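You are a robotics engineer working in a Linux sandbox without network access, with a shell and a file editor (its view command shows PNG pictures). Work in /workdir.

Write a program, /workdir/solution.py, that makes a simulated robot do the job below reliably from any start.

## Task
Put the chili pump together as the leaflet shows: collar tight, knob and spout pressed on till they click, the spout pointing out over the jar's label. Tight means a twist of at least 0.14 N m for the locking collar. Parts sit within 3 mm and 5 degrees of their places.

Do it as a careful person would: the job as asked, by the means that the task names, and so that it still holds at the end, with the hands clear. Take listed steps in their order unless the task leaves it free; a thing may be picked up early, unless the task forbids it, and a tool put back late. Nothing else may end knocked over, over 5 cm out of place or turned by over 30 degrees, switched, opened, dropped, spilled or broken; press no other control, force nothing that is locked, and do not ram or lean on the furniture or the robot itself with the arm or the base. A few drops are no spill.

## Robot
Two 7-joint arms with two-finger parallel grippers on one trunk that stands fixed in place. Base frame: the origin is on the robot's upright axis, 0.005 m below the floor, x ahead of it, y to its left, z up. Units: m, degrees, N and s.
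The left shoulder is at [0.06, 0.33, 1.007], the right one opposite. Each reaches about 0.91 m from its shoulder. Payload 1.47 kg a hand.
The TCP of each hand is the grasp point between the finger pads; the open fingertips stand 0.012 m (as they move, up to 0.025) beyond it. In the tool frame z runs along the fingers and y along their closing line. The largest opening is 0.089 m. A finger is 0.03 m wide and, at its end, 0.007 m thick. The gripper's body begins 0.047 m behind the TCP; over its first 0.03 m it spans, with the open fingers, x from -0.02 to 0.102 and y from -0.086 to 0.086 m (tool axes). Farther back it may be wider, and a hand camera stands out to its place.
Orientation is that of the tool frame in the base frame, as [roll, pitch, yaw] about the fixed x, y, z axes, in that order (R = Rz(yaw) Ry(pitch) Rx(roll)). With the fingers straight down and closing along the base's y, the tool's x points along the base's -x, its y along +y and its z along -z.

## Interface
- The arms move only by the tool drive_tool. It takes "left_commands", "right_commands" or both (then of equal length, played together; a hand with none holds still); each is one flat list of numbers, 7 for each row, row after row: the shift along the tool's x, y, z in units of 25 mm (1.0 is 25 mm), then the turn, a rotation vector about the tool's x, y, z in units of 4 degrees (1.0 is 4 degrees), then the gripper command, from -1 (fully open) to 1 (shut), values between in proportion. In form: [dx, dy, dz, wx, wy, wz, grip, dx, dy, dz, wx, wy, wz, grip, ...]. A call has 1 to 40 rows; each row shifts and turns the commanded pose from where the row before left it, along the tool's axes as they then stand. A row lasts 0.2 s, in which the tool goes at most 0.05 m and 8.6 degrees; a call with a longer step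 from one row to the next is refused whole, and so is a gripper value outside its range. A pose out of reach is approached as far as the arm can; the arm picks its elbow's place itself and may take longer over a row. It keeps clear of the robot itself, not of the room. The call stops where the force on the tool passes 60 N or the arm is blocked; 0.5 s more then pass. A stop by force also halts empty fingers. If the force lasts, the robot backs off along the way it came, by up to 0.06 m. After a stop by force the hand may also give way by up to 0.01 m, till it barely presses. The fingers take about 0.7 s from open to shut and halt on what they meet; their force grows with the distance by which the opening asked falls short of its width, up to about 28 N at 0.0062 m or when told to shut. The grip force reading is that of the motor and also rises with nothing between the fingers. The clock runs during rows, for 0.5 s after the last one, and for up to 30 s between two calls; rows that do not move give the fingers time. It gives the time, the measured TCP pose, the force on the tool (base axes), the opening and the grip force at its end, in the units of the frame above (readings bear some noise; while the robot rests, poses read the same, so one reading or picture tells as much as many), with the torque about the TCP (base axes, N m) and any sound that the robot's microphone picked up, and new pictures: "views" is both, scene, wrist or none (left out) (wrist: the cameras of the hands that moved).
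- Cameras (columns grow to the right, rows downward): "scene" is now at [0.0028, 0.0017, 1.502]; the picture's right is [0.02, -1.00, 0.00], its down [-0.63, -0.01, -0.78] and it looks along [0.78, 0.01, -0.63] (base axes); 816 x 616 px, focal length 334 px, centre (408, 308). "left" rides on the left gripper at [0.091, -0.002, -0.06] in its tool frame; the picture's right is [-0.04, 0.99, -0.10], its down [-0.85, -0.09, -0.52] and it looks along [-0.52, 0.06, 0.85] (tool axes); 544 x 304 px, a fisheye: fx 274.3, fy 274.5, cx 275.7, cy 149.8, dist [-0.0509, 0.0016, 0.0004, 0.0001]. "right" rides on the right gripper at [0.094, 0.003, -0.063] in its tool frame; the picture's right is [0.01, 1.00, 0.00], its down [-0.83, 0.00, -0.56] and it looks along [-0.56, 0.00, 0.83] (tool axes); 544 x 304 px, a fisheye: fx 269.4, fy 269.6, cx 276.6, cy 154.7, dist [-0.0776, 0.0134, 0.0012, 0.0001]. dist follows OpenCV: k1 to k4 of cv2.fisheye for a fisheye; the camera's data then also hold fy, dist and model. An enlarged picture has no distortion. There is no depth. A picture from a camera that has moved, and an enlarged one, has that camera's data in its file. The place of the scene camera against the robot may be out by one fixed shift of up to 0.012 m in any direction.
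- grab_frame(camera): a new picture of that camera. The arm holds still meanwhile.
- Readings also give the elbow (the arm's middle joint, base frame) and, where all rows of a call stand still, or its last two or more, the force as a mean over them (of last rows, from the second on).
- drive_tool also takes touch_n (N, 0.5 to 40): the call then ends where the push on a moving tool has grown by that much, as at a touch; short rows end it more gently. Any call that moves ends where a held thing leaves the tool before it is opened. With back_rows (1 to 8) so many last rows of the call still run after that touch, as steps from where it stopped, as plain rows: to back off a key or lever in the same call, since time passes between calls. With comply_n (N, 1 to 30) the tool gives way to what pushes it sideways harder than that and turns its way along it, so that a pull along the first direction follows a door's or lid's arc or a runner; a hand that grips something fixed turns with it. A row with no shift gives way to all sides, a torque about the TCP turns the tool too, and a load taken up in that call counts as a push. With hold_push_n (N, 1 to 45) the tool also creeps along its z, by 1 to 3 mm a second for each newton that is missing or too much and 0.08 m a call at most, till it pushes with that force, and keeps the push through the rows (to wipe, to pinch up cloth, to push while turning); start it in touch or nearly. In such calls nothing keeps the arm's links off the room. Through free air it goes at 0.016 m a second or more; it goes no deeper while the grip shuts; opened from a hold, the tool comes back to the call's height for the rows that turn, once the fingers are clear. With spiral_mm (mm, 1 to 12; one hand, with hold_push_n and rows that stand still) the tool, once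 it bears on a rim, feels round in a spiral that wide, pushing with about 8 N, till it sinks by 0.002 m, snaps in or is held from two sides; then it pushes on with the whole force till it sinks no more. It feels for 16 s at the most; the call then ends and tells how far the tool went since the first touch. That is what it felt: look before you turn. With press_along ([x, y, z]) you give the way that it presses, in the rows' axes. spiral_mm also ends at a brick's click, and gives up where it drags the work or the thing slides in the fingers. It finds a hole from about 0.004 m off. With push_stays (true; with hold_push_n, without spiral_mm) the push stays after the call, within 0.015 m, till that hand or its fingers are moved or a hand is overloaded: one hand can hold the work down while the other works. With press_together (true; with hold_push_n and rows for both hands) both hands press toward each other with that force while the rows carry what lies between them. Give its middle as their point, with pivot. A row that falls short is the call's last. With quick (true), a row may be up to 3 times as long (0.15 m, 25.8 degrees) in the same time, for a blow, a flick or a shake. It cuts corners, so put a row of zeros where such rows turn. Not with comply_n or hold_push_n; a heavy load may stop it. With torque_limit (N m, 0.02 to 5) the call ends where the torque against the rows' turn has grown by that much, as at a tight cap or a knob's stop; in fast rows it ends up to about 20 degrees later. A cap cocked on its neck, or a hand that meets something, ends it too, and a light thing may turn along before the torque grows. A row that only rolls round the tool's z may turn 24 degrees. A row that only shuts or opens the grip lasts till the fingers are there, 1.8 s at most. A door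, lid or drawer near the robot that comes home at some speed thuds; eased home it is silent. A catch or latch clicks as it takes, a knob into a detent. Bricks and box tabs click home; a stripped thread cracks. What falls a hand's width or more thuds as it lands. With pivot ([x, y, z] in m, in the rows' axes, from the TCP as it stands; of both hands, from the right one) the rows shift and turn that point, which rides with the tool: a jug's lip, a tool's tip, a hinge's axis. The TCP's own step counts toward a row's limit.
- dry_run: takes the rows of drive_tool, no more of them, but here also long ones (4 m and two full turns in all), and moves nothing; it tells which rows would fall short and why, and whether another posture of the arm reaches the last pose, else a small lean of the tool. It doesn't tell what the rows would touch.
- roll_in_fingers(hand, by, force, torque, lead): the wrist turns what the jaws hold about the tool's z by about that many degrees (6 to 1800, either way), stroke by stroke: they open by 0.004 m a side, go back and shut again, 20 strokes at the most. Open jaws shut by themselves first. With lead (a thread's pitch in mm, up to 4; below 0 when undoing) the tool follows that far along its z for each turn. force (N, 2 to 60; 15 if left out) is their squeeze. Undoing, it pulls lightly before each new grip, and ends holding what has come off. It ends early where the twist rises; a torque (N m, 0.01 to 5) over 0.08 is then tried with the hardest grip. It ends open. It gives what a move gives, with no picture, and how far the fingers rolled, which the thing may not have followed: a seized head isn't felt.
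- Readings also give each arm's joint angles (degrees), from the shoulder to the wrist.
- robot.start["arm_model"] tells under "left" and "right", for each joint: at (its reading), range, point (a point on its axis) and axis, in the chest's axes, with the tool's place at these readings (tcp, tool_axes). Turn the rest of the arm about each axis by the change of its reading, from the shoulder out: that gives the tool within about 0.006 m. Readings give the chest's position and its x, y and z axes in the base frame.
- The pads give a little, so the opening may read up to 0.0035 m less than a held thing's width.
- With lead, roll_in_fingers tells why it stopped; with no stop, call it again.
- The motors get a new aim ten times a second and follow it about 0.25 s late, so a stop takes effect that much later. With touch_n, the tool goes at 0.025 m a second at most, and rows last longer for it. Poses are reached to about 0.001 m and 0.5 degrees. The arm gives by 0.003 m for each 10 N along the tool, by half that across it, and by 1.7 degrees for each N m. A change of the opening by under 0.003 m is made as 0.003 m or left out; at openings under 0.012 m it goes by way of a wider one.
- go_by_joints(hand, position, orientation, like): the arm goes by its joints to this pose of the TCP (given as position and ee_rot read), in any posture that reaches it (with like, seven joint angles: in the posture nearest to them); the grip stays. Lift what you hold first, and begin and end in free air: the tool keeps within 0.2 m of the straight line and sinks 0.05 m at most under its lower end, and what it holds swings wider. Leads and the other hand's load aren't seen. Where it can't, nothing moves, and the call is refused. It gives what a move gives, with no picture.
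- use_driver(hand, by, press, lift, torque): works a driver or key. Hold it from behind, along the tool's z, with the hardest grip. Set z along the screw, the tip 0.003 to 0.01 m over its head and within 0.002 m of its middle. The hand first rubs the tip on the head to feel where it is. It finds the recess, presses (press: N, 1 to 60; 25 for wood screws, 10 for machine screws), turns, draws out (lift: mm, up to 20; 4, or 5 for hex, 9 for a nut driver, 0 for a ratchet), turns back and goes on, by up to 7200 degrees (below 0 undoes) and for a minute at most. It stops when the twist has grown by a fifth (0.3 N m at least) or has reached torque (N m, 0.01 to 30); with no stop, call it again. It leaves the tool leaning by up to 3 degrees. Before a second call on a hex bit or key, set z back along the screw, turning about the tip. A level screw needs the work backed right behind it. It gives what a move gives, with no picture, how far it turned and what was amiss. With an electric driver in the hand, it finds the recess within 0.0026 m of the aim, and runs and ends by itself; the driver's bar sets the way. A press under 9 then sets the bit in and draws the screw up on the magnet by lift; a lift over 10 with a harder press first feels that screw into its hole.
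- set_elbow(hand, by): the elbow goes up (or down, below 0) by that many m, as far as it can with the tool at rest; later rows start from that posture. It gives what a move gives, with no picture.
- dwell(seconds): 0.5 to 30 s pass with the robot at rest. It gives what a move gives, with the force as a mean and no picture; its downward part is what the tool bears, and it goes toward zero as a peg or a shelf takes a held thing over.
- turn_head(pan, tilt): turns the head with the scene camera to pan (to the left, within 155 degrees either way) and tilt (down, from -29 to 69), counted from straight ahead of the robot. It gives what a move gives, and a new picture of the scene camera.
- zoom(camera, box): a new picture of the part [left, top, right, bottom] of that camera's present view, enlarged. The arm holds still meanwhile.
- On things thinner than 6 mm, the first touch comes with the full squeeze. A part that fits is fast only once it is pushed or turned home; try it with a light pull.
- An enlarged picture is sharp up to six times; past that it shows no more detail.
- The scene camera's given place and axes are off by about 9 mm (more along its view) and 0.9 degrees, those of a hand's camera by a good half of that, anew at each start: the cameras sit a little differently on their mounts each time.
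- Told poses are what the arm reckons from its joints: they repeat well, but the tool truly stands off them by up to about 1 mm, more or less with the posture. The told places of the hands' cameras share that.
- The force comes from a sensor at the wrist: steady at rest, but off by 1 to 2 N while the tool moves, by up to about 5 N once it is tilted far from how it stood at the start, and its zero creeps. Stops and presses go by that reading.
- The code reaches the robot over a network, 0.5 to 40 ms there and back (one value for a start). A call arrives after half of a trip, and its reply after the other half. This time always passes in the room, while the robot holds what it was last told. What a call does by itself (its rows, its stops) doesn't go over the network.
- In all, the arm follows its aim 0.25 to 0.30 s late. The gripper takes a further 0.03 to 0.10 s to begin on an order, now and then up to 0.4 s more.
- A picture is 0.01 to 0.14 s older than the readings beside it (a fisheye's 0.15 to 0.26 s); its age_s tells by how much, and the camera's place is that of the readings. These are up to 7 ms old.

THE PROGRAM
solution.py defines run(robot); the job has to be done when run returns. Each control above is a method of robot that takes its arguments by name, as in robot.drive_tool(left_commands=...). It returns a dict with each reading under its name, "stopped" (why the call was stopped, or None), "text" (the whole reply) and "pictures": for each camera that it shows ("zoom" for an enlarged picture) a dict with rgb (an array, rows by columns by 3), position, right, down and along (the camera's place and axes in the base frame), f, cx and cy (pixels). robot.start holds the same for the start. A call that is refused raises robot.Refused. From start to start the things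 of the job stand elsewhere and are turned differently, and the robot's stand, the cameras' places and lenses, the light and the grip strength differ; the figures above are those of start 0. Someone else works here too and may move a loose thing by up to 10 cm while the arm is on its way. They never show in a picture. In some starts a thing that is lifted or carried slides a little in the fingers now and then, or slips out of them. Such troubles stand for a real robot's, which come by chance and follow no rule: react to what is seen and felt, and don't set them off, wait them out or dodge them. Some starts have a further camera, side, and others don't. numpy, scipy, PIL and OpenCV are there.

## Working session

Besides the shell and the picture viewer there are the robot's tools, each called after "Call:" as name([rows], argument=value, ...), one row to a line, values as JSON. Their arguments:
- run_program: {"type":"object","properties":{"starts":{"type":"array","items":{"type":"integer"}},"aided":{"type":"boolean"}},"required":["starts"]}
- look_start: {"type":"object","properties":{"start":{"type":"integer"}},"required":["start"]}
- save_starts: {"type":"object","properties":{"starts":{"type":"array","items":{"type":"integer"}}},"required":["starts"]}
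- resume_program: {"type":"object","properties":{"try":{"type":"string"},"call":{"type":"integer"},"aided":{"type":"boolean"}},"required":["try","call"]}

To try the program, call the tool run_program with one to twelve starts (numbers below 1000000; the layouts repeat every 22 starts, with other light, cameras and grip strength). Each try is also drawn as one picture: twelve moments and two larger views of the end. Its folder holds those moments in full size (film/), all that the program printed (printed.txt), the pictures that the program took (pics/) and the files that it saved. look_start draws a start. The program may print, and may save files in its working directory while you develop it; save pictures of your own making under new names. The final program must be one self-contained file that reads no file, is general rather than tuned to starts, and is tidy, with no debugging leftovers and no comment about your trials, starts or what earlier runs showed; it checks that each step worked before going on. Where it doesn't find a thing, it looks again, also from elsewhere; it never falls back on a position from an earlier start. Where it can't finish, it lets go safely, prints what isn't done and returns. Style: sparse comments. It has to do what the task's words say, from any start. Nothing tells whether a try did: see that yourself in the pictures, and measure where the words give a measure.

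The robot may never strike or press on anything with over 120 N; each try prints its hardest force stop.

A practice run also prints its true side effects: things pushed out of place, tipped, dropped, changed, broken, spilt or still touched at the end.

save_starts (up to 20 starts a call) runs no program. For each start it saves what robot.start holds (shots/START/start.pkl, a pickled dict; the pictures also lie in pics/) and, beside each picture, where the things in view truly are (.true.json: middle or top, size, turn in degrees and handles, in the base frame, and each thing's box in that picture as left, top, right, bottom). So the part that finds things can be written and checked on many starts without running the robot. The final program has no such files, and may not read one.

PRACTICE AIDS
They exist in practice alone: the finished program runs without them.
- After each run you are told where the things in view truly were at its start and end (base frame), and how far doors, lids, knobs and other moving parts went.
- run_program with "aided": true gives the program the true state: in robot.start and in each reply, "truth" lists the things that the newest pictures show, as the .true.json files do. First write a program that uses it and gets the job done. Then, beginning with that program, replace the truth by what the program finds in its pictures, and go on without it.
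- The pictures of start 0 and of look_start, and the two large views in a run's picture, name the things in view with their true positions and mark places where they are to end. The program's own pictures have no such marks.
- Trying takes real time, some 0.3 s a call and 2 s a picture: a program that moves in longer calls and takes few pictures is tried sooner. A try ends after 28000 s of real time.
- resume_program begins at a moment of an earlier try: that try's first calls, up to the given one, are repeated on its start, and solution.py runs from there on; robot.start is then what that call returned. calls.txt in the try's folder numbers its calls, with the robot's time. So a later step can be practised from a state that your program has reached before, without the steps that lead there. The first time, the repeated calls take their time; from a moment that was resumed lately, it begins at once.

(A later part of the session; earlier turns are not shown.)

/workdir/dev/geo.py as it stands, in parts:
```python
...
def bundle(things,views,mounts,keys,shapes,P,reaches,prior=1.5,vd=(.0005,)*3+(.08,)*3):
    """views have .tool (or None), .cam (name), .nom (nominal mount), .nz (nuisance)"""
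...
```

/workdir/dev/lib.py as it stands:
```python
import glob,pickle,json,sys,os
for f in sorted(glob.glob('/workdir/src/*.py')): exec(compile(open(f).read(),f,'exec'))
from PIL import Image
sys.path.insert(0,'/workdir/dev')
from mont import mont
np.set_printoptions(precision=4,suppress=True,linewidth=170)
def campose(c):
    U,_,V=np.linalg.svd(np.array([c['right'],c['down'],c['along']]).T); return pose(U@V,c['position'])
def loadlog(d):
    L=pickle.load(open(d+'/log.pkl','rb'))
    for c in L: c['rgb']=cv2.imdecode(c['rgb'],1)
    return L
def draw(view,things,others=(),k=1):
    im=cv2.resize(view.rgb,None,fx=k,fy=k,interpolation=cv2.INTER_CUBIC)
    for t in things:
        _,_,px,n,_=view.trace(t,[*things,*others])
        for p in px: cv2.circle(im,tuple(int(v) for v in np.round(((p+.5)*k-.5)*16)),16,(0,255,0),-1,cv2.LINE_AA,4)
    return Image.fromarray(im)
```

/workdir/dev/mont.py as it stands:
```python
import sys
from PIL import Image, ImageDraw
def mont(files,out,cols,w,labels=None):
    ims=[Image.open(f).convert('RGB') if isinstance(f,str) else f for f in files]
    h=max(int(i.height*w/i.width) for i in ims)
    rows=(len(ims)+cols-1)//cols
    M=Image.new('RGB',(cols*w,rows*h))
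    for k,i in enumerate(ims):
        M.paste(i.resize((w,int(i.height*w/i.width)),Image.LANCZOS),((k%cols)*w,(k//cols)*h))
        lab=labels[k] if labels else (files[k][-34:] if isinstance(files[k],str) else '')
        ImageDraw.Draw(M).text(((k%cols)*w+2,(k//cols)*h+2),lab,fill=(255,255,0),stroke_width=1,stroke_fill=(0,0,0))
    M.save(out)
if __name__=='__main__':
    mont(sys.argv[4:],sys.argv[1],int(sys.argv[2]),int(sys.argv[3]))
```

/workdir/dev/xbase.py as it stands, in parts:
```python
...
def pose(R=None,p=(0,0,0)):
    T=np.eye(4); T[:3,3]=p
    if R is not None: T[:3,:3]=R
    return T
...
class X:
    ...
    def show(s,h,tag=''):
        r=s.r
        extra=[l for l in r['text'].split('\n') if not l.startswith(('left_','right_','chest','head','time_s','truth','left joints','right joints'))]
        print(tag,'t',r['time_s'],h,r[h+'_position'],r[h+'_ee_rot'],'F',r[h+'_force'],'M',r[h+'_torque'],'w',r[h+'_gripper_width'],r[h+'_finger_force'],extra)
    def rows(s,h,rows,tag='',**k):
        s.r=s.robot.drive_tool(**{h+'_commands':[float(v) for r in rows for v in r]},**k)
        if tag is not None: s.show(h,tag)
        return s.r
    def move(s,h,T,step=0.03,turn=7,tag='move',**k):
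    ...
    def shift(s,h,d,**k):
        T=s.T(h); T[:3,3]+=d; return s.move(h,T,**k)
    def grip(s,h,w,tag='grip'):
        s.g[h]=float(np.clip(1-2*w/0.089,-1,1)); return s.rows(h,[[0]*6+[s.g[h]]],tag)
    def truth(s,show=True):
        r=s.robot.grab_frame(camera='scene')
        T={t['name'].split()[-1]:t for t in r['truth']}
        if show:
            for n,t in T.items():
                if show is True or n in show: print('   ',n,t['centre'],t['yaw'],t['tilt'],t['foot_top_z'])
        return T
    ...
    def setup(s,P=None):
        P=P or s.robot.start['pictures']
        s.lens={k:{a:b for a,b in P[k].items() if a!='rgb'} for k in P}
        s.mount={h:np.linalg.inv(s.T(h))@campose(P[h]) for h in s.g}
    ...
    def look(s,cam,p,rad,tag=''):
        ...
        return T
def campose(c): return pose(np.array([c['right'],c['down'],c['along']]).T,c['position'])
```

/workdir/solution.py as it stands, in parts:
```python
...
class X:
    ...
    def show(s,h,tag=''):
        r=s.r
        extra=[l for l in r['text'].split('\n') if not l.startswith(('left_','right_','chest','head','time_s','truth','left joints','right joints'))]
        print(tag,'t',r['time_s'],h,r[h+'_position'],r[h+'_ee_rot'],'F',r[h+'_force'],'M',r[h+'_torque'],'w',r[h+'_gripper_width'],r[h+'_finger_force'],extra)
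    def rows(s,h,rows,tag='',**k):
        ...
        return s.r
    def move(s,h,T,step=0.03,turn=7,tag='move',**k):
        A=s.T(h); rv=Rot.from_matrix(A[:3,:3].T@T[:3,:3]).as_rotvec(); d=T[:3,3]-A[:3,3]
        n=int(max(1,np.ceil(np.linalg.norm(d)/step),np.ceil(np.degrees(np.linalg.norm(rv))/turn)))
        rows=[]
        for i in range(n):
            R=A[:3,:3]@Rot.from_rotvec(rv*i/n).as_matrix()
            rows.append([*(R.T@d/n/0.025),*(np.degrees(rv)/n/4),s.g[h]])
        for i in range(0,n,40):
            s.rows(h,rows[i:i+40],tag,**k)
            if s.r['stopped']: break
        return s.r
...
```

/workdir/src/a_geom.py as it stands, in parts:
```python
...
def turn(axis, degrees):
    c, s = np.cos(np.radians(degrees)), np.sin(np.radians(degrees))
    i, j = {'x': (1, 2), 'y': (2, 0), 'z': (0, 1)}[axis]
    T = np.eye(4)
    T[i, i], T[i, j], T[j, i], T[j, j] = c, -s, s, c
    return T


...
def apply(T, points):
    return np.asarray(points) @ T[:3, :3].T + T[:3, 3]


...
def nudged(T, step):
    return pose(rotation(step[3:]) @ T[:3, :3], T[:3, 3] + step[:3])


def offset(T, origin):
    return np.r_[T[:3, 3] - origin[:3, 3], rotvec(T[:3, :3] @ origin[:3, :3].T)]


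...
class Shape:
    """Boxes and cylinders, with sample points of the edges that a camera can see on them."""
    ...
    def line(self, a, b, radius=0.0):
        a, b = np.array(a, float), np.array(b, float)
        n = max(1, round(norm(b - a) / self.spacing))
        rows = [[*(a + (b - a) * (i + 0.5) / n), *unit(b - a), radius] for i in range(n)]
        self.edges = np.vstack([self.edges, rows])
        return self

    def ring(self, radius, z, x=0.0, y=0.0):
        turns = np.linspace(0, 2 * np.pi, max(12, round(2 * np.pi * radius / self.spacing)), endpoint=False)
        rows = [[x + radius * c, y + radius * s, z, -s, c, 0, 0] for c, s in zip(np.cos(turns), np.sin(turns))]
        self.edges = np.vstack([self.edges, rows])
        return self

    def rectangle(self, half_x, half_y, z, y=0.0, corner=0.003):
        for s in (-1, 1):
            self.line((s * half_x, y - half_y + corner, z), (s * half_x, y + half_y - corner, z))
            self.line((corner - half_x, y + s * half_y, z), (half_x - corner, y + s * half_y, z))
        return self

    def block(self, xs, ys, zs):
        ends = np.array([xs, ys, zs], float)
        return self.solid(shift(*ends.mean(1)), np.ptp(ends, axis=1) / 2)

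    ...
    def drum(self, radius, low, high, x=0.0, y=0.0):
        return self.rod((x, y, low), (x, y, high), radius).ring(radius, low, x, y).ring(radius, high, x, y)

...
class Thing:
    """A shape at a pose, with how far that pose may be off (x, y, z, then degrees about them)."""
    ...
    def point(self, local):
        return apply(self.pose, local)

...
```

```bash
cd /workdir
cat > src/b_shapes.py <<'E'


# Each part's frame has z up as assembled. The label, the nipple and the spout lie toward -y.
JAR_HEIGHT = 0.125
LIP, PLATE_UNDER, PLATE_TOP, BARREL_TOP = 0.103, 0.109, 0.112, 0.162
BARREL_Y, NIPPLE_Y = 0.025, -0.035
NIPPLE_FOOT, NIPPLE_TOP = 0.117, 0.130
PLUNGER_LENGTH = 0.100
BOARD_TOP = 0.010
SPOUT_PATH = np.array([(0, y, z) for y, z in [
    (0, 24), (0, 44.3), (-1.1, 49.3), (-4.1, 53.3), (-8.5, 55.8), (-13.5, 56.2),
    (-53.4, 51.1), (-57.1, 50), (-60.1, 47.9), (-62.4, 45), (-63.7, 41.5), (-66, 30)]]) / 1000


def jar_shape():
    shape = Shape(0.003).block((-0.048, 0.048), (-0.068, 0.068), (0, 0.003))
    shape.rectangle(0.0498, 0.0698, 0.1245, corner=0.006).rectangle(0.0479, 0.0679, 0.1245, corner=0.006)
    shape.rectangle(0.05, 0.07, 0.0005, corner=0.006)
    for s in (-1, 1):
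        shape.block((s * 0.0498, s * 0.0479), (-0.067, 0.067), (0, 0.1245))
        shape.block((-0.047, 0.047), (s * 0.0698, s * 0.0679), (0, 0.1245))
        for t, side in itertools.product((-1, 1), repeat=2):
            shape.line((s * 0.045, t * 0.065, 0.003), (s * 0.045, t * 0.065, 0.122), side * 0.005)
            shape.rod((s * 0.0435, t * 0.0635, 0), (s * 0.0435, t * 0.0635, 0.122), 0.0068, False)
    return shape


def body_shape():
    shape = Shape(0.004).block((-0.0277, 0.0277), (-0.0517, 0.0477), (0, 0.0137))
    shape.rectangle(0.0277, 0.0497, 0.0005, -0.002).rectangle(0.0277, 0.0497, 0.0137, -0.002)
    shape.rod((0, BARREL_Y, 0.014), (0, BARREL_Y, LIP), 0.016).rod((0, NIPPLE_Y, 0.014), (0, NIPPLE_Y, LIP), 0.007)
    shape.block((-0.046, 0.046), (-0.066, 0.066), (LIP, PLATE_UNDER))
    shape.block((-0.0517, 0.0517), (-0.0717, 0.0717), (PLATE_UNDER + 0.0003, PLATE_TOP - 0.0003))
    shape.rectangle(0.0517, 0.0717, PLATE_UNDER + 0.0003).rectangle(0.0517, 0.0717, PLATE_TOP - 0.0003)
    shape.spacing = 0.002
    shape.drum(0.016, PLATE_TOP, BARREL_TOP, 0, BARREL_Y).ring(0.0128, BARREL_TOP, 0, BARREL_Y)
    shape.spacing = 0.0015
    shape.drum(0.011, PLATE_TOP, NIPPLE_FOOT, 0, NIPPLE_Y)
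    shape.rod((0, NIPPLE_Y, NIPPLE_FOOT), (0, NIPPLE_Y, NIPPLE_TOP - 0.001), 0.006)
    return shape.ring(0.006, NIPPLE_FOOT, 0, NIPPLE_Y).ring(0.0057, NIPPLE_TOP, 0, NIPPLE_Y)


def plunger_shape():
    shape = Shape(0.002).drum(0.012, 0.0005, 0.010).drum(0.012, 0.042, 0.045)
    shape.rod((0, 0, 0.010), (0, 0, 0.042), 0.0085, False)
    return shape.rod((0, 0, 0.045), (0, 0, 0.099), 0.004).ring(0.0036, 0.0996)


def collar_shape():
    return Shape(0.002).drum(0.022, 0, 0.019).ring(0.0046, 0.019).ring(0.017, 0)


def knob_shape():
    return Shape(0.002).drum(0.018, 0, 0.0175).rod((0, 0, 0.0175), (0, 0, 0.022), 0.011, False).ring(0.005, 0)


def spout_shape():
    shape = Shape(0.002).drum(0.011, 0, 0.020).ring(0.0077, 0).rod((0, 0, 0.02), (0, 0, 0.024), 0.006, False)
    for a, b in zip(SPOUT_PATH, SPOUT_PATH[1:]):
        shape.rod(a, b, 0.00495)
    return shape


def fingertip(width):
    """How far the fingertips stand beyond the TCP: they swing on links as they close."""
    return np.sqrt(0.055 ** 2 - (width / 2 - 0.009) ** 2) - 0.030


def finger_outline(width):
    shape, tip = Shape(0.0011), fingertip(width)
    for s in (-1, 1):
        pad, plate, back = s * width / 2, s * (width / 2 + 0.00691), s * (width / 2 + 0.01391)
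        shape.block((-0.014, 0.015), (pad + s * 0.0003, plate), (tip - 0.044, tip - 0.0015))
        shape.line((-0.01434, pad, tip - 0.036), (-0.01434, pad, tip - 0.006))
        shape.line((-0.011, pad, tip - 0.00036), (0.011, pad, tip - 0.00036))
        shape.line((0.01607, plate, tip - 0.014), (0.01607, plate, tip - 0.004))
        shape.line((0.015, pad + s * 0.0025, tip - 0.0003), (0.015, pad + s * 0.006, tip - 0.0003))
        shape.line((0.008, back, tip - 0.028), (0.008, back, tip - 0.012))
        shape.line((0.007, pad + s * 0.010, tip - 0.0092), (0.007, pad + s * 0.0135, tip - 0.0092))
    return shape


SHAPES = {'jar': jar_shape(), 'body': body_shape(), 'plunger': plunger_shape(),
          'collar': collar_shape(), 'knob': knob_shape(), 'spout': spout_shape()}
E
cat > dev/xb2.py <<'E'
import json,pickle
np.set_printoptions(precision=4,suppress=True,linewidth=170)
DOWN=turn('y',180)
def tool(p,az=0,tilt=0,roll=180): return shift(*p)@turn('z',az)@turn('y',-tilt)@DOWN@turn('z',roll)
def campose(c):
    U,_,V=np.linalg.svd(np.array([c['right'],c['down'],c['along']]).T); return pose(U@V,c['position'])
Rot=Rotation
def fmt(T): return f"{T[:3,3].round(4)} {Rotation.from_matrix(T[:3,:3]).as_euler('xyz',degrees=True).round(1)}"
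E
python3 - <<'E'
s=open('dev/xbase.py').read()
s=s[s.index('class X'):s.index('def campose(c):')]
s=s.replace("P=P or s.robot.start['pictures']","P={k:s.robot.start['pictures'][k] if k in s.robot.start['pictures'] else s.robot.grab_frame(camera=k)['pictures'][k] for k in ('scene','left','right')}")
s+='''    def joints(s,h,T,like):
        s.r=s.robot.go_by_joints(hand=h,position=T[:3,3].tolist(),orientation=Rot.from_matrix(T[:3,:3]).as_euler('xyz',degrees=True).tolist(),like=like); s.show(h,'joints'); print(s.r[h+'_joint angles'])
    def q(s,h): print('   q',s.r[h+'_joint angles'],s.r[h+'_elbow'])
    def things(s):
        T=s.truth(False); return {n:Thing(n,SHAPES[n],shift(*T[n]['centre'][:2],T[n]['foot_top_z'][0])@turn('z',T[n]['yaw'])) for n in T if n in SHAPES}
'''
open('dev/xb2.py','a').write(s)
E
cat > dev/e4.py <<'E'
def run(robot):
    x=X(robot); x.setup(); h='right'
    x.move('left',tool([.35,.4,1.08],roll=0),tag=None)
    T=x.things(); body,jar=T['body'],T['jar']
    b=body.point([0,BARREL_Y,BARREL_TOP-.008])
    x.joints(h,tool(b+[-.1,-.05,.12],20),[20,0,0,90,0,90,0])
    x.move(h,tool(b+[0,0,.05],20)); x.q(h)
    x.move(h,tool(b,20)); x.q(h)
    x.grip(h,0); x.truth(['body'])
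    x.shift(h,[0,0,.135]); x.q(h); x.r=robot.dwell(seconds=.5); x.show(h); x.truth(['body'])
    G=inv(body.pose)@tool(b,20); goal=jar.pose@shift(z=JAR_HEIGHT-PLATE_UNDER)
    x.move(h,shift(z=.13)@goal@G); x.q(h); x.truth(['body'])
    x.move(h,shift(z=.015)@goal@G); x.q(h); x.truth(['body']); x.look('scene',apply(goal,[0,0,.11]),.1)
    x.move(h,shift(z=-.003)@goal@G,step=.002,touch_n=8); x.truth(['body','jar']); print('goal',fmt(goal@G))
    x.rows(h,[[0]*6+[1]]*2)
    x.grip(h,.06); x.shift(h,[0,0,.06]); x.truth(['body','jar']); x.look('scene',apply(goal,[0,0,.11]),.1)
    p=T['plunger'].point([0,0,.095])
    x.grip(h,.04); x.move(h,tool(p+[0,0,.12],20)); x.q(h); x.move(h,tool(p,20)); x.q(h); x.grip(h,0); x.shift(h,[0,0,.2]); x.q(h); x.truth(['plunger']); x.look('scene',p+[0,0,.15],.05); x.look(h,p+[0,0,.14],.04)
    T=x.things(); top=T['body'].point([0,BARREL_Y,BARREL_TOP]); print('top',top)
    x.move(h,tool(top+[0,0,.105],20)); x.q(h); x.look(h,top,.03)
    x.move(h,tool(top+[0,0,.03],20),step=.003,touch_n=4); x.truth(['plunger']); x.look('scene',top,.05)
E
cat src/*.py dev/xb2.py dev/e4.py > solution.py
```

```text
(no output)
```

Call:
run_program(starts=[3], aided=true)

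```text
start 3: the program ran to its end; ended at 34 s after 36 calls; force stops 0; side effects: chili plunger is still touched; picture: runs/009_start3/film.png
truly, at the start (base frame, m): pump jar middle [0.618, 0.017, 0.803], turned 100.0 degrees; pump body middle [0.59, -0.163, 0.831], turned 68.0 degrees; pump plunger middle [0.618, -0.277, 0.8], turned -96.0 degrees; locking collar middle [0.512, -0.245, 0.76], turned -152.0 degrees; plunger knob middle [0.482, -0.298, 0.762], turned -166.0 degrees; pump spout middle [0.594, -0.413, 0.753], turned -118.0 degrees; pump parts board middle [0.581, -0.245, 0.758], turned -108.0 degrees
truly, at the end (base frame, m): pump jar middle [0.619, 0.017, 0.803], turned 100.0 degrees; pump body middle [0.62, 0.011, 0.844], turned 99.0 degrees; pump plunger middle [0.595, 0.007, 0.976], turned -96.0 degrees; locking collar middle [0.512, -0.245, 0.76], turned -152.0 degrees; plunger knob middle [0.482, -0.298, 0.762], turned -166.0 degrees; pump spout middle [0.594, -0.413, 0.753], turned -118.0 degrees; pump leaflet middle [0.9, 0.074, 0.873], turned -121.0 degrees; pump parts board middle [0.581, -0.245, 0.758], turned -108.0 degrees
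-1.0, -8.9] M [0.07, 0.13, 0.0] w 0.0309 28.2 []
   q [27.6, 35.0, 7.1, 75.8, -4.1, 69.8, -17.2] [0.2441, -0.227, 1.2171]
    body [0.614, 0.011, 0.855] 98.0 8 [0.763, 0.947]
move t 18.4 right [0.5932, 0.0135, 0.9156] [179.7, 0.1, 52.4] F [0.0, 0.0, -5.8] M [0.0, 0.01, 0.02] w 0.0309 27.9 ["stopped in row 8 (right hand): the force on the tool changed by as much as was asked; the commanded pose now lies on the row's line, as far along as the tool got"]
    jar [0.619, 0.017, 0.803] 100.0 0 [0.74, 0.865]
    body [0.616, 0.013, 0.849] 98.0 6 [0.759, 0.939]
goal [0.5934 0.0127 0.91  ] [180.   0.  52.]
 t 19.4 right [0.5936, 0.0135, 0.9159] [180.0, -0.3, 52.1] F [-1.7, 0.3, -5.5] M [0.01, 0.07, 0.12] w 0.0309 28.3 []
grip t 20.5 right [0.5937, 0.0134, 0.9155] [180.0, -0.3, 52.1] F [-0.2, -0.2, -0.7] M [0.03, -0.02, 0.0] w 0.0597 0.0 []
move t 21.8 right [0.5941, 0.0137, 0.9761] [180.0, -0.4, 52.1] F [-0.1, 0.1, -0.5] M [-0.02, -0.01, 0.0] w 0.0597 0.1 []
    jar [0.619, 0.017, 0.803] 100.0 0 [0.74, 0.865]
    body [0.62, 0.011, 0.844] 99.0 6 [0.758, 0.93]
grip t 23.0 right [0.5941, 0.0137, 0.975] [180.0, -0.3, 52.1] F [-0.2, 0.0, -0.6] M [0.0, -0.02, 0.0] w 0.0396 0.0 []
move t 25.5 right [0.6172, -0.2767, 0.9662] [179.9, -0.2, 20.1] F [0.1, 0.1, -0.4] M [-0.02, 0.01, -0.01] w 0.0396 0.1 []
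   q [8.8, 17.2, -3.8, 95.2, 1.2, 67.4, -15.4] [0.1952, -0.313, 1.272]
move t 27.1 right [0.6186, -0.2779, 0.8445] [179.8, 0.0, 19.6] F [-0.1, 0.0, -0.7] M [0.0, -0.01, 0.0] w 0.0396 0.1 []
   q [8.4, 25.1, -3.4, 104.6, 1.6, 50.4, -15.3] [0.23, -0.3079, 1.2501]
grip t 28.2 right [0.6184, -0.2776, 0.845] [179.9, 0.0, 19.6] F [0.1, 0.5, 0.3] M [0.02, -0.02, 0.0] w 0.0081 27.7 []
move t 30.1 right [0.6183, -0.2777, 1.0452] [179.8, 0.1, 19.6] F [0.1, 0.0, -1.7] M [0.0, 0.02, 0.0] w 0.0081 27.7 []
   q [8.1, 16.7, -3.3, 82.9, 0.8, 80.5, -14.8] [0.193, -0.3139, 1.273]
    plunger [0.618, -0.278, 1.001] -97.0 0 [0.951, 1.051]
top [0.5953 0.0071 0.92  ]
move t 32.8 right [0.5935, 0.0074, 1.0257] [-179.7, -0.1, 20.3] F [-0.4, -0.3, -1.3] M [0.04, -0.05, 0.0] w 0.0081 28.1 []
   q [29.0, 34.1, 5.4, 60.3, -2.7, 85.5, 13.3] [0.239, -0.2251, 1.2201]
move t 34.2 right [0.5944, 0.0074, 1.0208] [-179.6, -0.1, 20.4] F [-0.2, 0.1, -0.3] M [-0.01, -0.03, 0.0] w 0.0081 27.4 ["stopped in row 4 (right hand): the force on the tool changed by as much as was asked; the commanded pose now lies on the row's line, as far along as the tool got"]
    plunger [0.595, 0.007, 0.976] -96.0 1 [0.926, 1.027]
```

```bash
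cd /workdir; cat > dev/p.sh <<'E'
#!/bin/bash
cat $(ls -d /workdir/runs/* | tail -1)/printed.txt
E
chmod +x dev/p.sh; dev/p.sh | head -36 | cut -c1-330
```

```text
joints t 6.5 right [0.4665, -0.2033, 1.0242] [179.9, -0.1, 19.8] F [0.2, -0.2, -0.2] M [0.02, 0.04, 0.0] w 0.0888 0.2 []
[20.7, -10.2, -3.1, 118.4, -0.7, 71.6, -2.0]
move t 8.2 right [0.567, -0.1536, 0.953] [179.9, 0.0, 20.0] F [-0.3, -0.2, -0.4] M [0.03, -0.04, 0.0] w 0.0888 0.1 []
   q [21.1, 13.4, -2.0, 102.5, 0.4, 64.1, -1.0] [0.172, -0.2891, 1.2801]
move t 9.2 right [0.567, -0.1532, 0.9055] [-179.8, 0.2, 20.0] F [0.0, 0.1, -0.2] M [-0.01, 0.02, 0.01] w 0.0888 0.1 []
   q [20.8, 16.2, -1.8, 106.8, 0.8, 57.2, -1.3] [0.1841, -0.285, 1.274]
grip t 10.5 right [0.5662, -0.1536, 0.9044] [-179.8, 0.3, 20.0] F [-0.1, -0.1, -0.5] M [0.14, 0.01, 0.05] w 0.0312 27.9 []
    body [0.59, -0.163, 0.831] 68.0 0 [0.75, 0.912]
move t 12.1 right [0.5662, -0.1538, 1.0392] [-179.7, 0.4, 19.9] F [-0.1, 0.1, -7.2] M [0.07, 0.06, 0.0] w 0.0309 28.0 []
   q [20.3, 11.6, -1.4, 90.6, 0.6, 78.2, -1.1] [0.1641, -0.2929, 1.283]
 t 13.1 right [0.5662, -0.1537, 1.0392] [-179.7, 0.3, 20.0] F [-0.2, 0.1, -7.0] M [0.06, 0.03, 0.0] w 0.0309 27.8 []
    body [0.579, -0.167, 0.963] 66.0 12 [0.866, 1.06]
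move t 14.8 right [0.5927, 0.0134, 1.0405] [179.7, 0.0, 52.0] F [0.4, -0.2, -5.8] M [0.07, 0.09, -0.01] w 0.0309 28.2 []
   q [29.1, 35.8, 6.9, 55.1, -4.3, 89.2, -17.3] [0.2439, -0.2208, 1.2139]
    body [0.612, 0.008, 0.964] 98.0 11 [0.868, 1.061]
move t 16.2 right [0.5927, 0.0116, 0.922] [-179.7, 0.2, 52.2] F [-0.4, -1.0, -8.9] M [0.07, 0.13, 0.0] w 0.0309 28.2 []
   q [27.6, 35.0, 7.1, 75.8, -4.1, 69.8, -17.2] [0.2441, -0.227, 1.2171]
    body [0.614, 0.011, 0.855] 98.0 8 [0.763, 0.947]
move t 18.4 right [0.5932, 0.0135, 0.9156] [179.7, 0.1, 52.4] F [0.0, 0.0, -5.8] M [0.0, 0.01, 0.02] w 0.0309 27.9 ["stopped in row 8 (right hand): the force on the tool changed by as much as was asked; the commanded pose now lies on the row's line, as far along as the tool got"]
    jar [0.619, 0.017, 0.803] 100.0 0 [0.74, 0.865]
    body [0.616, 0.013, 0.849] 98.0 6 [0.759, 0.939]
goal [0.5934 0.0127 0.91  ] [180.   0.  52.]
 t 19.4 right [0.5936, 0.0135, 0.9159] [180.0, -0.3, 52.1] F [-1.7, 0.3, -5.5] M [0.01, 0.07, 0.12] w 0.0309 28.3 []
grip t 20.5 right [0.5937, 0.0134, 0.9155] [180.0, -0.3, 52.1] F [-0.2, -0.2, -0.7] M [0.03, -0.02, 0.0] w 0.0597 0.0 []
move t 21.8 right [0.5941, 0.0137, 0.9761] [180.0, -0.4, 52.1] F [-0.1, 0.1, -0.5] M [-0.02, -0.01, 0.0] w 0.0597 0.1 []
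    jar [0.619, 0.017, 0.803] 100.0 0 [0.74, 0.865]
    body [0.62, 0.011, 0.844] 99.0 6 [0.758, 0.93]
grip t 23.0 right [0.5941, 0.0137, 0.975] [180.0, -0.3, 52.1] F [-0.2, 0.0, -0.6] M [0.0, -0.02, 0.0] w 0.0396 0.0 []
move t 25.5 right [0.6172, -0.2767, 0.9662] [179.9, -0.2, 20.1] F [0.1, 0.1, -0.4] M [-0.02, 0.01, -0.01] w 0.0396 0.1 []
   q [8.8, 17.2, -3.8, 95.2, 1.2, 67.4, -15.4] [0.1952, -0.313, 1.272]
move t 27.1 right [0.6186, -0.2779, 0.8445] [179.8, 0.0, 19.6] F [-0.1, 0.0, -0.7] M [0.0, -0.01, 0.0] w 0.0396 0.1 []
   q [8.4, 25.1, -3.4, 104.6, 1.6, 50.4, -15.3] [0.23, -0.3079, 1.2501]
grip t 28.2 right [0.6184, -0.2776, 0.845] [179.9, 0.0, 19.6] F [0.1, 0.5, 0.3] M [0.02, -0.02, 0.0] w 0.0081 27.7 []
move t 30.1 right [0.6183, -0.2777, 1.0452] [179.8, 0.1, 19.6] F [0.1, 0.0, -1.7] M [0.0, 0.02, 0.0] w 0.0081 27.7 []
   q [8.1, 16.7, -3.3, 82.9, 0.8, 80.5, -14.8] [0.193, -0.3139, 1.273]
    plunger [0.618, -0.278, 1.001] -97.0 0 [0.951, 1.051]
```

```bash
cd /workdir; cat > dev/e4.py <<'E'
def run(robot):
    x=X(robot); x.setup(); h='right'
    x.move('left',tool([.35,.4,1.08],roll=0),tag=None)
    T=x.things(); body,jar=T['body'],T['jar']
    b=body.point([0,BARREL_Y,BARREL_TOP-.012])
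    x.joints(h,tool(b+[-.1,-.05,.12],20),[20,0,0,90,0,90,0])
    x.grip(h,.055,None); x.move(h,tool(b+[0,0,.05],68),tag=None)
    x.move(h,tool(b,68),tag=None)
    x.grip(h,0)
    x.shift(h,[0,0,.135]); x.truth(['body'])
    G=inv(body.pose)@tool(b,68); goal=jar.pose@shift(z=JAR_HEIGHT-PLATE_UNDER)
    x.move(h,shift(z=.13)@goal@G,tag=None)
    x.move(h,shift(z=.015)@goal@G); x.truth(['body'])
    x.move(h,shift(z=-.003)@goal@G,step=.002,touch_n=8); x.truth(['body','jar']); print('goal',fmt(goal@G))
    x.grip(h,.06,None); x.shift(h,[0,0,.06],tag=None); x.truth(['body','jar']); x.look('scene',apply(goal,[0,0,.11]),.1)
    p=T['plunger'].point([0,0,.1])
    x.grip(h,.04,None); x.move(h,tool(p+[0,0,.12],20),tag=None); x.move(h,tool(p,20),tag=None); x.grip(h,0); x.shift(h,[0,0,.2]); x.look('scene',p+[0,0,.15],.05); x.look(h,p+[0,0,.14],.04)
    T=x.things(); top=T['body'].point([0,BARREL_Y,BARREL_TOP]); print('top',top)
    x.move(h,tool(top+[0,0,.125],20),tag=None);x.move(h,tool(top+[0,0,.105],20)); x.look(h,top,.03)
    x.move(h,tool(top+[0,0,.03],20),step=.003,touch_n=4); x.truth(['plunger']); x.look('scene',top,.05)
    x.rows(h,[[0]*6+[1]]*10,hold_push_n=8,spiral_mm=3); x.truth(['plunger','body'])
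    x.grip(h,.03,None); x.shift(h,[0,0,.06],tag=None); x.truth(['plunger']); x.look('scene',top,.05)
    p=T['collar'].point([0,0,.027])
    x.grip(h,.06,None); x.move(h,tool(p+[0,0,.22],60),tag=None); x.move(h,tool(p,60),tag=None); x.grip(h,0); x.shift(h,[0,0,.24]); x.truth(['collar'])
    T=x.things(); top=T['plunger'].point([0,0,.1]); print('rod',top)
    x.move(h,tool(top+[0,0,.05],60),tag=None);x.move(h,tool(top+[0,0,.032],60)); x.look(h,top,.04)
    x.move(h,tool(top+[0,0,-.05],60),step=.003,touch_n=4); x.truth(['collar']); x.look('scene',top,.05)
    x.rows(h,[[0]*6+[1]]*10,hold_push_n=8,spiral_mm=3); x.truth(['plunger','collar']); x.look(h,top-[0,0,.03],.04)
E
cat src/*.py dev/xb2.py dev/e4.py > solution.py
```

```text
(no output)
```

Call:
run_program(starts=[3], aided=true)

```text
start 3: the program ran to its end; ended at 90 s after 54 calls; force stops 0; side effects: chili jar is still touched; chili collar is still touched; picture: runs/010_start3/film.png
truly, at the start (base frame, m): pump jar middle [0.618, 0.017, 0.803], turned 100.0 degrees; pump body middle [0.59, -0.163, 0.831], turned 68.0 degrees; pump plunger middle [0.618, -0.277, 0.8], turned -96.0 degrees; locking collar middle [0.512, -0.245, 0.76], turned -152.0 degrees; plunger knob middle [0.482, -0.298, 0.762], turned -166.0 degrees; pump spout middle [0.594, -0.413, 0.753], turned -118.0 degrees; pump parts board middle [0.581, -0.245, 0.758], turned -108.0 degrees
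truly, at the end (base frame, m): pump jar middle [0.617, 0.019, 0.803], turned 97.0 degrees; pump body middle [0.625, 0.049, 0.861], turned 108.0 degrees; pump plunger middle [0.569, 0.012, 0.782], turned 175.0 degrees; locking collar middle [0.572, 0.0, 0.874], turned -155.0 degrees; plunger knob middle [0.482, -0.298, 0.762], turned -166.0 degrees; pump spout middle [0.594, -0.413, 0.753], turned -118.0 degrees; pump parts board middle [0.581, -0.245, 0.758], turned -108.0 degrees; pump leaflet middle [0.9, 0.074, 0.873], turned -121.0 degrees
ose now lies on the row's line, as far along as the tool got"]
    jar [0.617, 0.018, 0.803] 100.0 0 [0.74, 0.865]
    body [0.613, 0.055, 0.874] 122.0 68 [0.786, 0.963]
goal [0.5934 0.0127 0.906 ] [-180.    0.  100.]
    jar [0.617, 0.018, 0.803] 100.0 0 [0.74, 0.865]
    body [0.613, 0.055, 0.874] 121.0 67 [0.786, 0.963]
grip t 28.0 right [0.6178, -0.2786, 0.8498] [-179.9, 0.1, 20.0] F [-0.3, 0.3, -0.4] M [0.09, -0.01, 0.0] w 0.0081 28.4 []
move t 29.9 right [0.6175, -0.278, 1.0496] [180.0, 0.2, 20.0] F [0.2, -0.2, -2.0] M [0.03, 0.04, 0.0] w 0.0081 27.7 []
top [0.5916 0.0421 0.948 ]
move t 33.5 right [0.5915, 0.0421, 1.055] [180.0, 0.0, 20.0] F [0.1, -0.2, -0.4] M [0.02, 0.0, 0.0] w 0.0081 28.1 []
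move t 36.2 right [0.5917, 0.0413, 1.0273] [179.7, 0.1, 20.0] F [0.4, -1.4, -0.3] M [-0.17, -0.07, 0.0] w 0.0081 28.0 ["stopped in row 11 (right hand): the force on the tool changed by as much as was asked; the commanded pose now lies on the row's line, as far along as the tool got"]
    plunger [0.593, 0.041, 0.978] -97.0 1 [0.928, 1.028]
 t 55.9 right [0.5917, 0.0422, 0.9867] [180.0, 0.1, 20.0] F [-1.2, -2.2, 2.6] M [-0.12, 0.05, 0.02] w 0.0081 28.3 ['the right tool went since the first touch: [-0.0004, 0.0003, -0.008]']
    body [0.613, 0.055, 0.874] 122.0 68 [0.786, 0.963]
    plunger [0.585, 0.039, 0.94] -89.0 16 [0.887, 0.992]
    plunger [0.569, 0.003, 0.791] -163.0 54 [0.748, 0.833]
grip t 66.0 right [0.5111, -0.245, 0.7765] [-180.0, 0.3, 59.9] F [-0.3, -0.1, -0.7] M [0.02, -0.05, 0.0] w 0.0441 27.9 []
move t 68.1 right [0.5109, -0.2458, 1.0158] [180.0, 0.4, 59.9] F [-0.5, -0.4, -1.0] M [0.06, -0.08, 0.0] w 0.0441 28.1 []
    collar [0.511, -0.245, 0.999] -152.0 0 [0.99, 1.009]
rod [0.569 0.003 0.848]
move t 71.6 right [0.5703, 0.0041, 0.8903] [179.8, -0.7, 60.1] F [-4.8, -5.9, 9.5] M [-0.01, 0.18, 0.16] w 0.0441 27.8 []
move t 72.8 right [0.5708, 0.0046, 0.8895] [-180.0, -0.6, 60.4] F [-0.8, -1.2, -0.2] M [0.03, 0.01, 0.02] w 0.0441 27.6 ["stopped in row 3 (right hand): the force on the tool changed by as much as was asked; the commanded pose now lies on the row's line, as far along as the tool got"]
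    collar [0.571, 0.005, 0.874] -154.0 10 [0.859, 0.888]
 t 90.0 right [0.5716, -0.0005, 0.8896] [-179.9, -1.0, 59.5] F [2.3, -0.3, 7.1] M [0.07, 0.07, -0.01] w 0.0441 28.1 ['the right tool went since the first touch: [0.001, -0.0049, 0.0]']
    plunger [0.569, 0.012, 0.782] 175.0 68 [0.749, 0.815]
    collar [0.572, 0.0, 0.874] -155.0 11 [0.859, 0.888]
```

```bash
cd /workdir; dev/p.sh | head -26 | cut -c1-430
```

```text
joints t 6.5 right [0.4668, -0.2037, 1.0203] [179.9, -0.2, 19.8] F [0.2, -0.2, -0.2] M [0.02, 0.04, 0.0] w 0.0888 0.2 []
[19.0, -10.1, -1.6, 119.0, -0.4, 70.9, -2.3]
grip t 11.7 right [0.5668, -0.1533, 0.8999] [-180.0, -0.4, 68.0] F [0.5, 0.0, -0.4] M [0.01, 0.0, 0.0] w 0.0321 27.9 []
move t 13.2 right [0.5665, -0.1533, 1.0342] [-179.7, -0.3, 68.1] F [-0.1, 0.0, -7.6] M [0.05, 0.12, 0.0] w 0.0321 27.8 []
    body [0.589, -0.163, 0.965] 68.0 1 [0.883, 1.048]
move t 16.4 right [0.5936, 0.0123, 0.9219] [179.8, 0.1, 100.0] F [0.1, -0.3, -0.3] M [0.04, 0.01, 0.0] w 0.0 20.7 []
    body [0.613, 0.055, 0.874] 122.0 68 [0.786, 0.962]
move t 18.9 right [0.5936, 0.012, 0.9099] [-179.7, -0.2, 100.0] F [0.0, -0.5, 0.5] M [0.02, 0.01, 0.0] w 0.0 20.7 ["stopped in row 10 (right hand): the force on the tool changed by as much as was asked; the commanded pose now lies on the row's line, as far along as the tool got"]
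    jar [0.617, 0.018, 0.803] 100.0 0 [0.74, 0.865]
    body [0.613, 0.055, 0.874] 122.0 68 [0.786, 0.963]
goal [0.5934 0.0127 0.906 ] [-180.    0.  100.]
    jar [0.617, 0.018, 0.803] 100.0 0 [0.74, 0.865]
    body [0.613, 0.055, 0.874] 121.0 67 [0.786, 0.963]
grip t 28.0 right [0.6178, -0.2786, 0.8498] [-179.9, 0.1, 20.0] F [-0.3, 0.3, -0.4] M [0.09, -0.01, 0.0] w 0.0081 28.4 []
move t 29.9 right [0.6175, -0.278, 1.0496] [180.0, 0.2, 20.0] F [0.2, -0.2, -2.0] M [0.03, 0.04, 0.0] w 0.0081 27.7 []
top [0.5916 0.0421 0.948 ]
move t 33.5 right [0.5915, 0.0421, 1.055] [180.0, 0.0, 20.0] F [0.1, -0.2, -0.4] M [0.02, 0.0, 0.0] w 0.0081 28.1 []
move t 36.2 right [0.5917, 0.0413, 1.0273] [179.7, 0.1, 20.0] F [0.4, -1.4, -0.3] M [-0.17, -0.07, 0.0] w 0.0081 28.0 ["stopped in row 11 (right hand): the force on the tool changed by as much as was asked; the commanded pose now lies on the row's line, as far along as the tool got"]
    plunger [0.593, 0.041, 0.978] -97.0 1 [0.928, 1.028]
 t 55.9 right [0.5917, 0.0422, 0.9867] [180.0, 0.1, 20.0] F [-1.2, -2.2, 2.6] M [-0.12, 0.05, 0.02] w 0.0081 28.3 ['the right tool went since the first touch: [-0.0004, 0.0003, -0.008]']
    body [0.613, 0.055, 0.874] 122.0 68 [0.786, 0.963]
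    plunger [0.585, 0.039, 0.94] -89.0 16 [0.887, 0.992]
    plunger [0.569, 0.003, 0.791] -163.0 54 [0.748, 0.833]
grip t 66.0 right [0.5111, -0.245, 0.7765] [-180.0, 0.3, 59.9] F [-0.3, -0.1, -0.7] M [0.02, -0.05, 0.0] w 0.0441 27.9 []
move t 68.1 right [0.5109, -0.2458, 1.0158] [180.0, 0.4, 59.9] F [-0.5, -0.4, -1.0] M [0.06, -0.08, 0.0] w 0.0441 28.1 []
    collar [0.511, -0.245, 0.999] -152.0 0 [0.99, 1.009]
```

```bash
cd /workdir; head -16 runs/010_start3/calls.txt | tr '\n' ';'; cd runs/010_start3/pics; set -- *zoom.png; python3 ../../../dev/mont.py ../../../view/a.png 3 500 ${@:1:3}
```

```text
1 3.0 s drive_tool;2 3.0 s grab_frame;3 6.5 s go_by_joints;4 7.7 s drive_tool;5 9.6 s drive_tool;6 10.5 s drive_tool;7 11.7 s drive_tool;8 13.2 s drive_tool;9 13.2 s grab_frame;10 15.1 s drive_tool;11 16.4 s drive_tool;12 16.4 s grab_frame;13 18.9 s drive_tool;14 18.9 s grab_frame;15 20.0 s drive_tool;16 21.2 s drive_tool;
```

View /workdir/view/a.png

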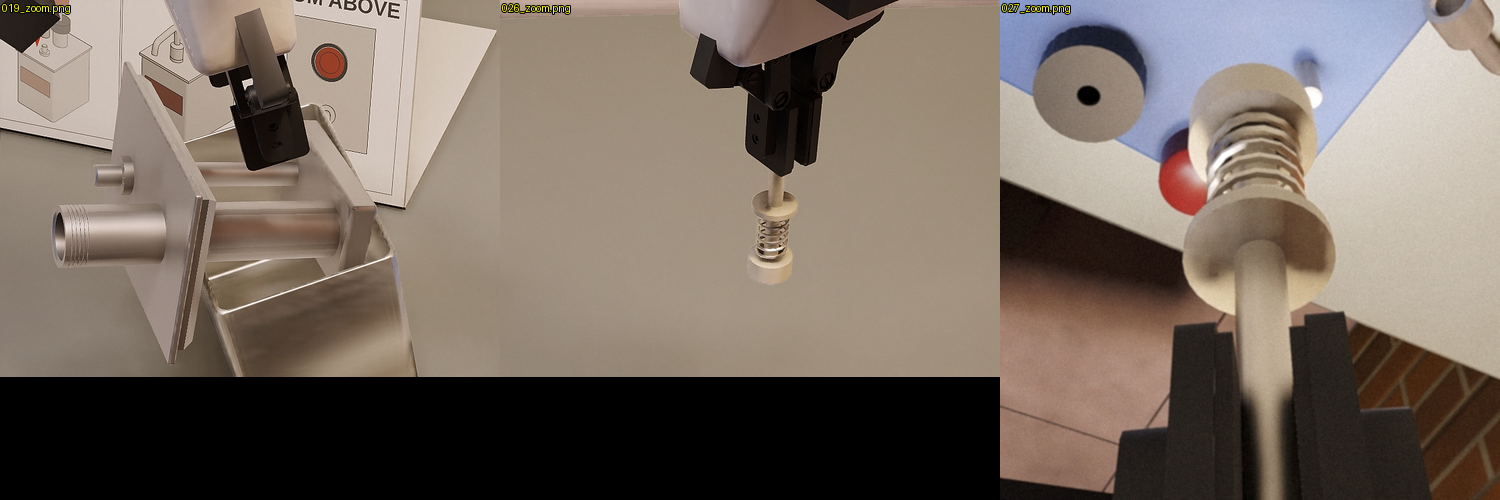

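```bash
cd /workdir; cat > dev/e5.py <<'E'
def run(robot):
    x=X(robot); h='right'
    x.r=robot.dwell(seconds=.5); x.show(h); x.truth(['body'])
    for i in range(3):
        x.r=robot.dwell(seconds=3); x.show(h); x.truth(['body'])
    A=x.T(h); B=tool([0.5934,0.0127,1.036],100)
    for i in range(1,7):
        x.move(h,nudged(A,offset(B,A)*i/6),step=.015); x.truth(['body'])
E
cat src/*.py dev/xb2.py dev/e5.py > solution.py
```

```text
(no output)
```

Call:
resume_program(try="010_start3", call=8, aided=true)

```text
start 3: the program ran to its end; ended at 31 s after 20 calls; force stops 0; side effects: chili body is still touched; picture: runs/011_start3/film.png
truly, at the start (base frame, m): pump jar middle [0.618, 0.017, 0.803], turned 100.0 degrees; pump body middle [0.59, -0.163, 0.831], turned 68.0 degrees; pump plunger middle [0.618, -0.277, 0.8], turned -96.0 degrees; locking collar middle [0.512, -0.245, 0.76], turned -152.0 degrees; plunger knob middle [0.482, -0.298, 0.762], turned -166.0 degrees; pump spout middle [0.594, -0.413, 0.753], turned -118.0 degrees; pump parts board middle [0.581, -0.245, 0.758], turned -108.0 degrees
truly, at the end (base frame, m): pump jar middle [0.618, 0.017, 0.803], turned 100.0 degrees; pump body middle [0.618, 0.015, 0.963], turned 100.0 degrees; pump plunger middle [0.618, -0.277, 0.8], turned -96.0 degrees; locking collar middle [0.512, -0.245, 0.76], turned -152.0 degrees; plunger knob middle [0.482, -0.298, 0.762], turned -166.0 degrees; pump spout middle [0.594, -0.413, 0.753], turned -118.0 degrees; pump leaflet middle [0.9, 0.074, 0.873], turned -121.0 degrees; pump parts board middle [0.581, -0.245, 0.758], turned -108.0 degrees
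 t 14.2 right [0.5667, -0.1531, 1.0351] [-179.9, -0.4, 68.1] F [0.0, -0.1, -7.1] M [0.07, 0.13, 0.0] w 0.0321 27.9 []
    body [0.589, -0.163, 0.966] 68.0 1 [0.884, 1.048]
 t 17.8 right [0.5668, -0.1531, 1.0351] [-179.9, -0.4, 68.1] F [-0.1, -0.2, -7.1] M [0.08, 0.12, 0.0] w 0.0321 27.8 []
    body [0.589, -0.163, 0.966] 68.0 1 [0.884, 1.048]
 t 21.3 right [0.5668, -0.1531, 1.0351] [-179.9, -0.4, 68.1] F [-0.2, -0.2, -7.1] M [0.07, 0.1, 0.0] w 0.0321 27.9 []
    body [0.589, -0.163, 0.966] 68.0 1 [0.884, 1.048]
 t 24.8 right [0.5668, -0.1531, 1.0351] [-179.9, -0.4, 68.1] F [-0.2, 0.1, -7.1] M [0.04, 0.11, 0.0] w 0.0321 28.0 []
    body [0.589, -0.163, 0.966] 68.0 1 [0.884, 1.048]
move t 25.8 right [0.5708, -0.1247, 1.0343] [-179.9, -0.4, 73.2] F [-0.3, -0.1, -7.2] M [0.07, 0.08, 0.0] w 0.0321 27.8 []
    body [0.594, -0.132, 0.965] 73.0 1 [0.883, 1.047]
move t 26.7 right [0.5757, -0.0978, 1.0358] [179.8, 0.0, 79.0] F [-0.4, -0.2, -6.9] M [0.04, 0.07, 0.0] w 0.0321 28.1 []
    body [0.6, -0.103, 0.967] 79.0 1 [0.885, 1.049]
move t 27.7 right [0.5801, -0.0707, 1.0348] [-180.0, -0.3, 84.0] F [0.0, 0.1, -7.1] M [0.01, 0.14, 0.0] w 0.0321 27.7 []
    body [0.604, -0.074, 0.966] 84.0 1 [0.884, 1.048]
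move t 28.6 right [0.5843, -0.0427, 1.0363] [-179.8, -0.2, 89.0] F [0.2, 0.1, -7.3] M [-0.03, 0.15, 0.0] w 0.0321 28.1 []
    body [0.609, -0.043, 0.967] 89.0 1 [0.885, 1.049]
move t 29.8 right [0.5893, -0.0144, 1.0358] [-180.0, 0.2, 94.9] F [-0.3, -0.1, -6.9] M [0.02, 0.1, 0.0] w 0.0321 27.9 []
    body [0.614, -0.014, 0.963] 95.0 1 [0.88, 1.045]
move t 30.7 right [0.5937, 0.0117, 1.0362] [180.0, -0.1, 100.1] F [-0.1, -0.5, -7.0] M [0.03, 0.1, 0.0] w 0.0321 28.3 []
    body [0.618, 0.015, 0.963] 100.0 1 [0.881, 1.045]
```

```bash
cd /workdir; tail -2 runs/011_start3/calls.txt; python3 - <<'E'
s=open('dev/e4.py').read().split('\n')
i=[k for k,l in enumerate(s) if 'shift(z=.015)' in l][0]
open('dev/e5.py','w').write('''def run(robot):
    x=X(robot); x.setup(); h='right'
    T=x.things(); body,jar=T['body'],T['jar']; G=tool([0,BARREL_Y,BARREL_TOP-.008],0); goal=jar.pose@shift(z=JAR_HEIGHT-PLATE_UNDER)
'''+'\n'.join(s[i:]))
E
sed -i 's/step=0.03,turn=7/step=0.02,turn=7/' dev/xb2.py
sed -i "s/r\[h+'_finger_force'\],extra)/r[h+'_finger_force'],[e.split('; the commanded')[0] for e in extra])/" dev/xb2.py
cat src/*.py dev/xb2.py dev/e5.py > solution.py
```

```text
27 30.7 s drive_tool
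28 30.7 s grab_frame
```

Call:
resume_program(try="011_start3", call=28, aided=true)

```text
start 3: the program ran to its end; ended at 88 s after 47 calls; force stops 0; side effects: chili collar is still touched; picture: runs/012_start3/film.png
truly, at the start (base frame, m): pump jar middle [0.618, 0.017, 0.803], turned 100.0 degrees; pump body middle [0.59, -0.163, 0.831], turned 68.0 degrees; pump plunger middle [0.618, -0.277, 0.8], turned -96.0 degrees; locking collar middle [0.512, -0.245, 0.76], turned -152.0 degrees; plunger knob middle [0.482, -0.298, 0.762], turned -166.0 degrees; pump spout middle [0.594, -0.413, 0.753], turned -118.0 degrees; pump parts board middle [0.581, -0.245, 0.758], turned -108.0 degrees
truly, at the end (base frame, m): pump jar middle [0.618, 0.017, 0.803], turned 100.0 degrees; pump body middle [0.618, 0.017, 0.838], turned 100.0 degrees; pump plunger middle [0.593, 0.012, 0.93], turned -97.0 degrees; locking collar middle [0.593, 0.012, 0.921], turned -151.0 degrees; plunger knob middle [0.482, -0.298, 0.762], turned -166.0 degrees; pump spout middle [0.594, -0.413, 0.753], turned -118.0 degrees; pump parts board middle [0.581, -0.245, 0.758], turned -108.0 degrees; pump leaflet middle [0.9, 0.074, 0.873], turned -121.0 degrees
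3] M [0.0, -0.05, 0.05] w 0.0321 27.8 []
    jar [0.618, 0.017, 0.803] 100.0 0 [0.74, 0.865]
    body [0.617, 0.017, 0.839] 100.0 0 [0.757, 0.921]
goal [0.5934 0.0127 0.91  ] [-180.    0.  100.]
    jar [0.618, 0.017, 0.803] 100.0 0 [0.74, 0.865]
    body [0.618, 0.017, 0.838] 100.0 0 [0.757, 0.919]
grip t 44.8 right [0.6178, -0.2774, 0.8498] [179.9, 0.3, 20.0] F [0.1, 0.0, -0.5] M [0.03, 0.01, 0.0] w 0.0081 27.8 []
move t 47.5 right [0.6166, -0.2774, 1.0496] [179.9, 0.4, 20.0] F [-0.4, 0.1, -1.4] M [-0.03, -0.07, 0.0] w 0.0081 27.8 []
top [0.5934 0.0127 0.919 ]
move t 52.1 right [0.5929, 0.012, 1.0247] [180.0, -0.3, 20.0] F [-0.3, -0.2, -1.2] M [0.03, -0.04, 0.0] w 0.0081 27.7 []
move t 53.8 right [0.5935, 0.0126, 1.0161] [-179.7, 0.0, 20.0] F [-0.3, 0.1, -0.6] M [0.02, -0.11, 0.0] w 0.0081 27.7 ['stopped in row 6 (right hand): the force on the tool changed by as much as was asked']
    plunger [0.594, 0.012, 0.967] -97.0 0 [0.917, 1.017]
 t 60.3 right [0.5934, 0.0126, 0.9807] [-179.8, 0.6, 19.5] F [-0.1, -0.1, -2.7] M [0.09, -0.14, 0.0] w 0.0081 28.2 ['the right tool went since the first touch: [0.0002, 0.0001, -0.0351]', 'stopped in row 10 (right hand): it sank and bears again, or is held from two sides']
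    body [0.618, 0.017, 0.838] 100.0 0 [0.757, 0.919]
    plunger [0.593, 0.012, 0.932] -97.0 1 [0.881, 0.982]
    plunger [0.593, 0.012, 0.932] -97.0 1 [0.881, 0.982]
grip t 71.6 right [0.5133, -0.2457, 0.777] [-179.9, 0.1, 59.9] F [-0.4, -0.1, -0.4] M [0.01, -0.07, 0.0] w 0.0441 28.0 []
move t 74.7 right [0.5131, -0.2459, 1.0182] [179.9, -0.1, 59.9] F [-0.6, -0.2, -1.0] M [0.03, -0.09, -0.01] w 0.0441 27.3 []
    collar [0.513, -0.246, 1.001] -152.0 0 [0.992, 1.011]
rod [0.593 0.012 0.981]
move t 78.8 right [0.5938, 0.0117, 1.0136] [179.9, -0.2, 59.8] F [-0.3, -0.3, -0.4] M [0.04, -0.05, 0.0] w 0.0441 27.5 []
move t 84.5 right [0.5931, 0.0119, 0.9446] [-180.0, 0.0, 60.4] F [-0.6, 0.1, -0.6] M [0.03, -0.05, 0.01] w 0.0441 27.8 ['stopped in row 26 (right hand): the force on the tool changed by as much as was asked']
    collar [0.594, 0.012, 0.928] -151.0 0 [0.918, 0.937]
 t 87.7 right [0.5928, 0.0125, 0.9379] [-179.8, 0.1, 60.4] F [-0.6, 0.6, -0.3] M [-0.01, -0.09, 0.01] w 0.0441 27.3 ['the right tool went since the first touch: [-0.0002, 0.0005, -0.0067]', 'stopped in row 10 (right hand): it sank and bears again, or is held from two sides']
    plunger [0.593, 0.012, 0.93] -97.0 0 [0.88, 0.98]
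    collar [0.593, 0.012, 0.921] -151.0 0 [0.911, 0.931]
```

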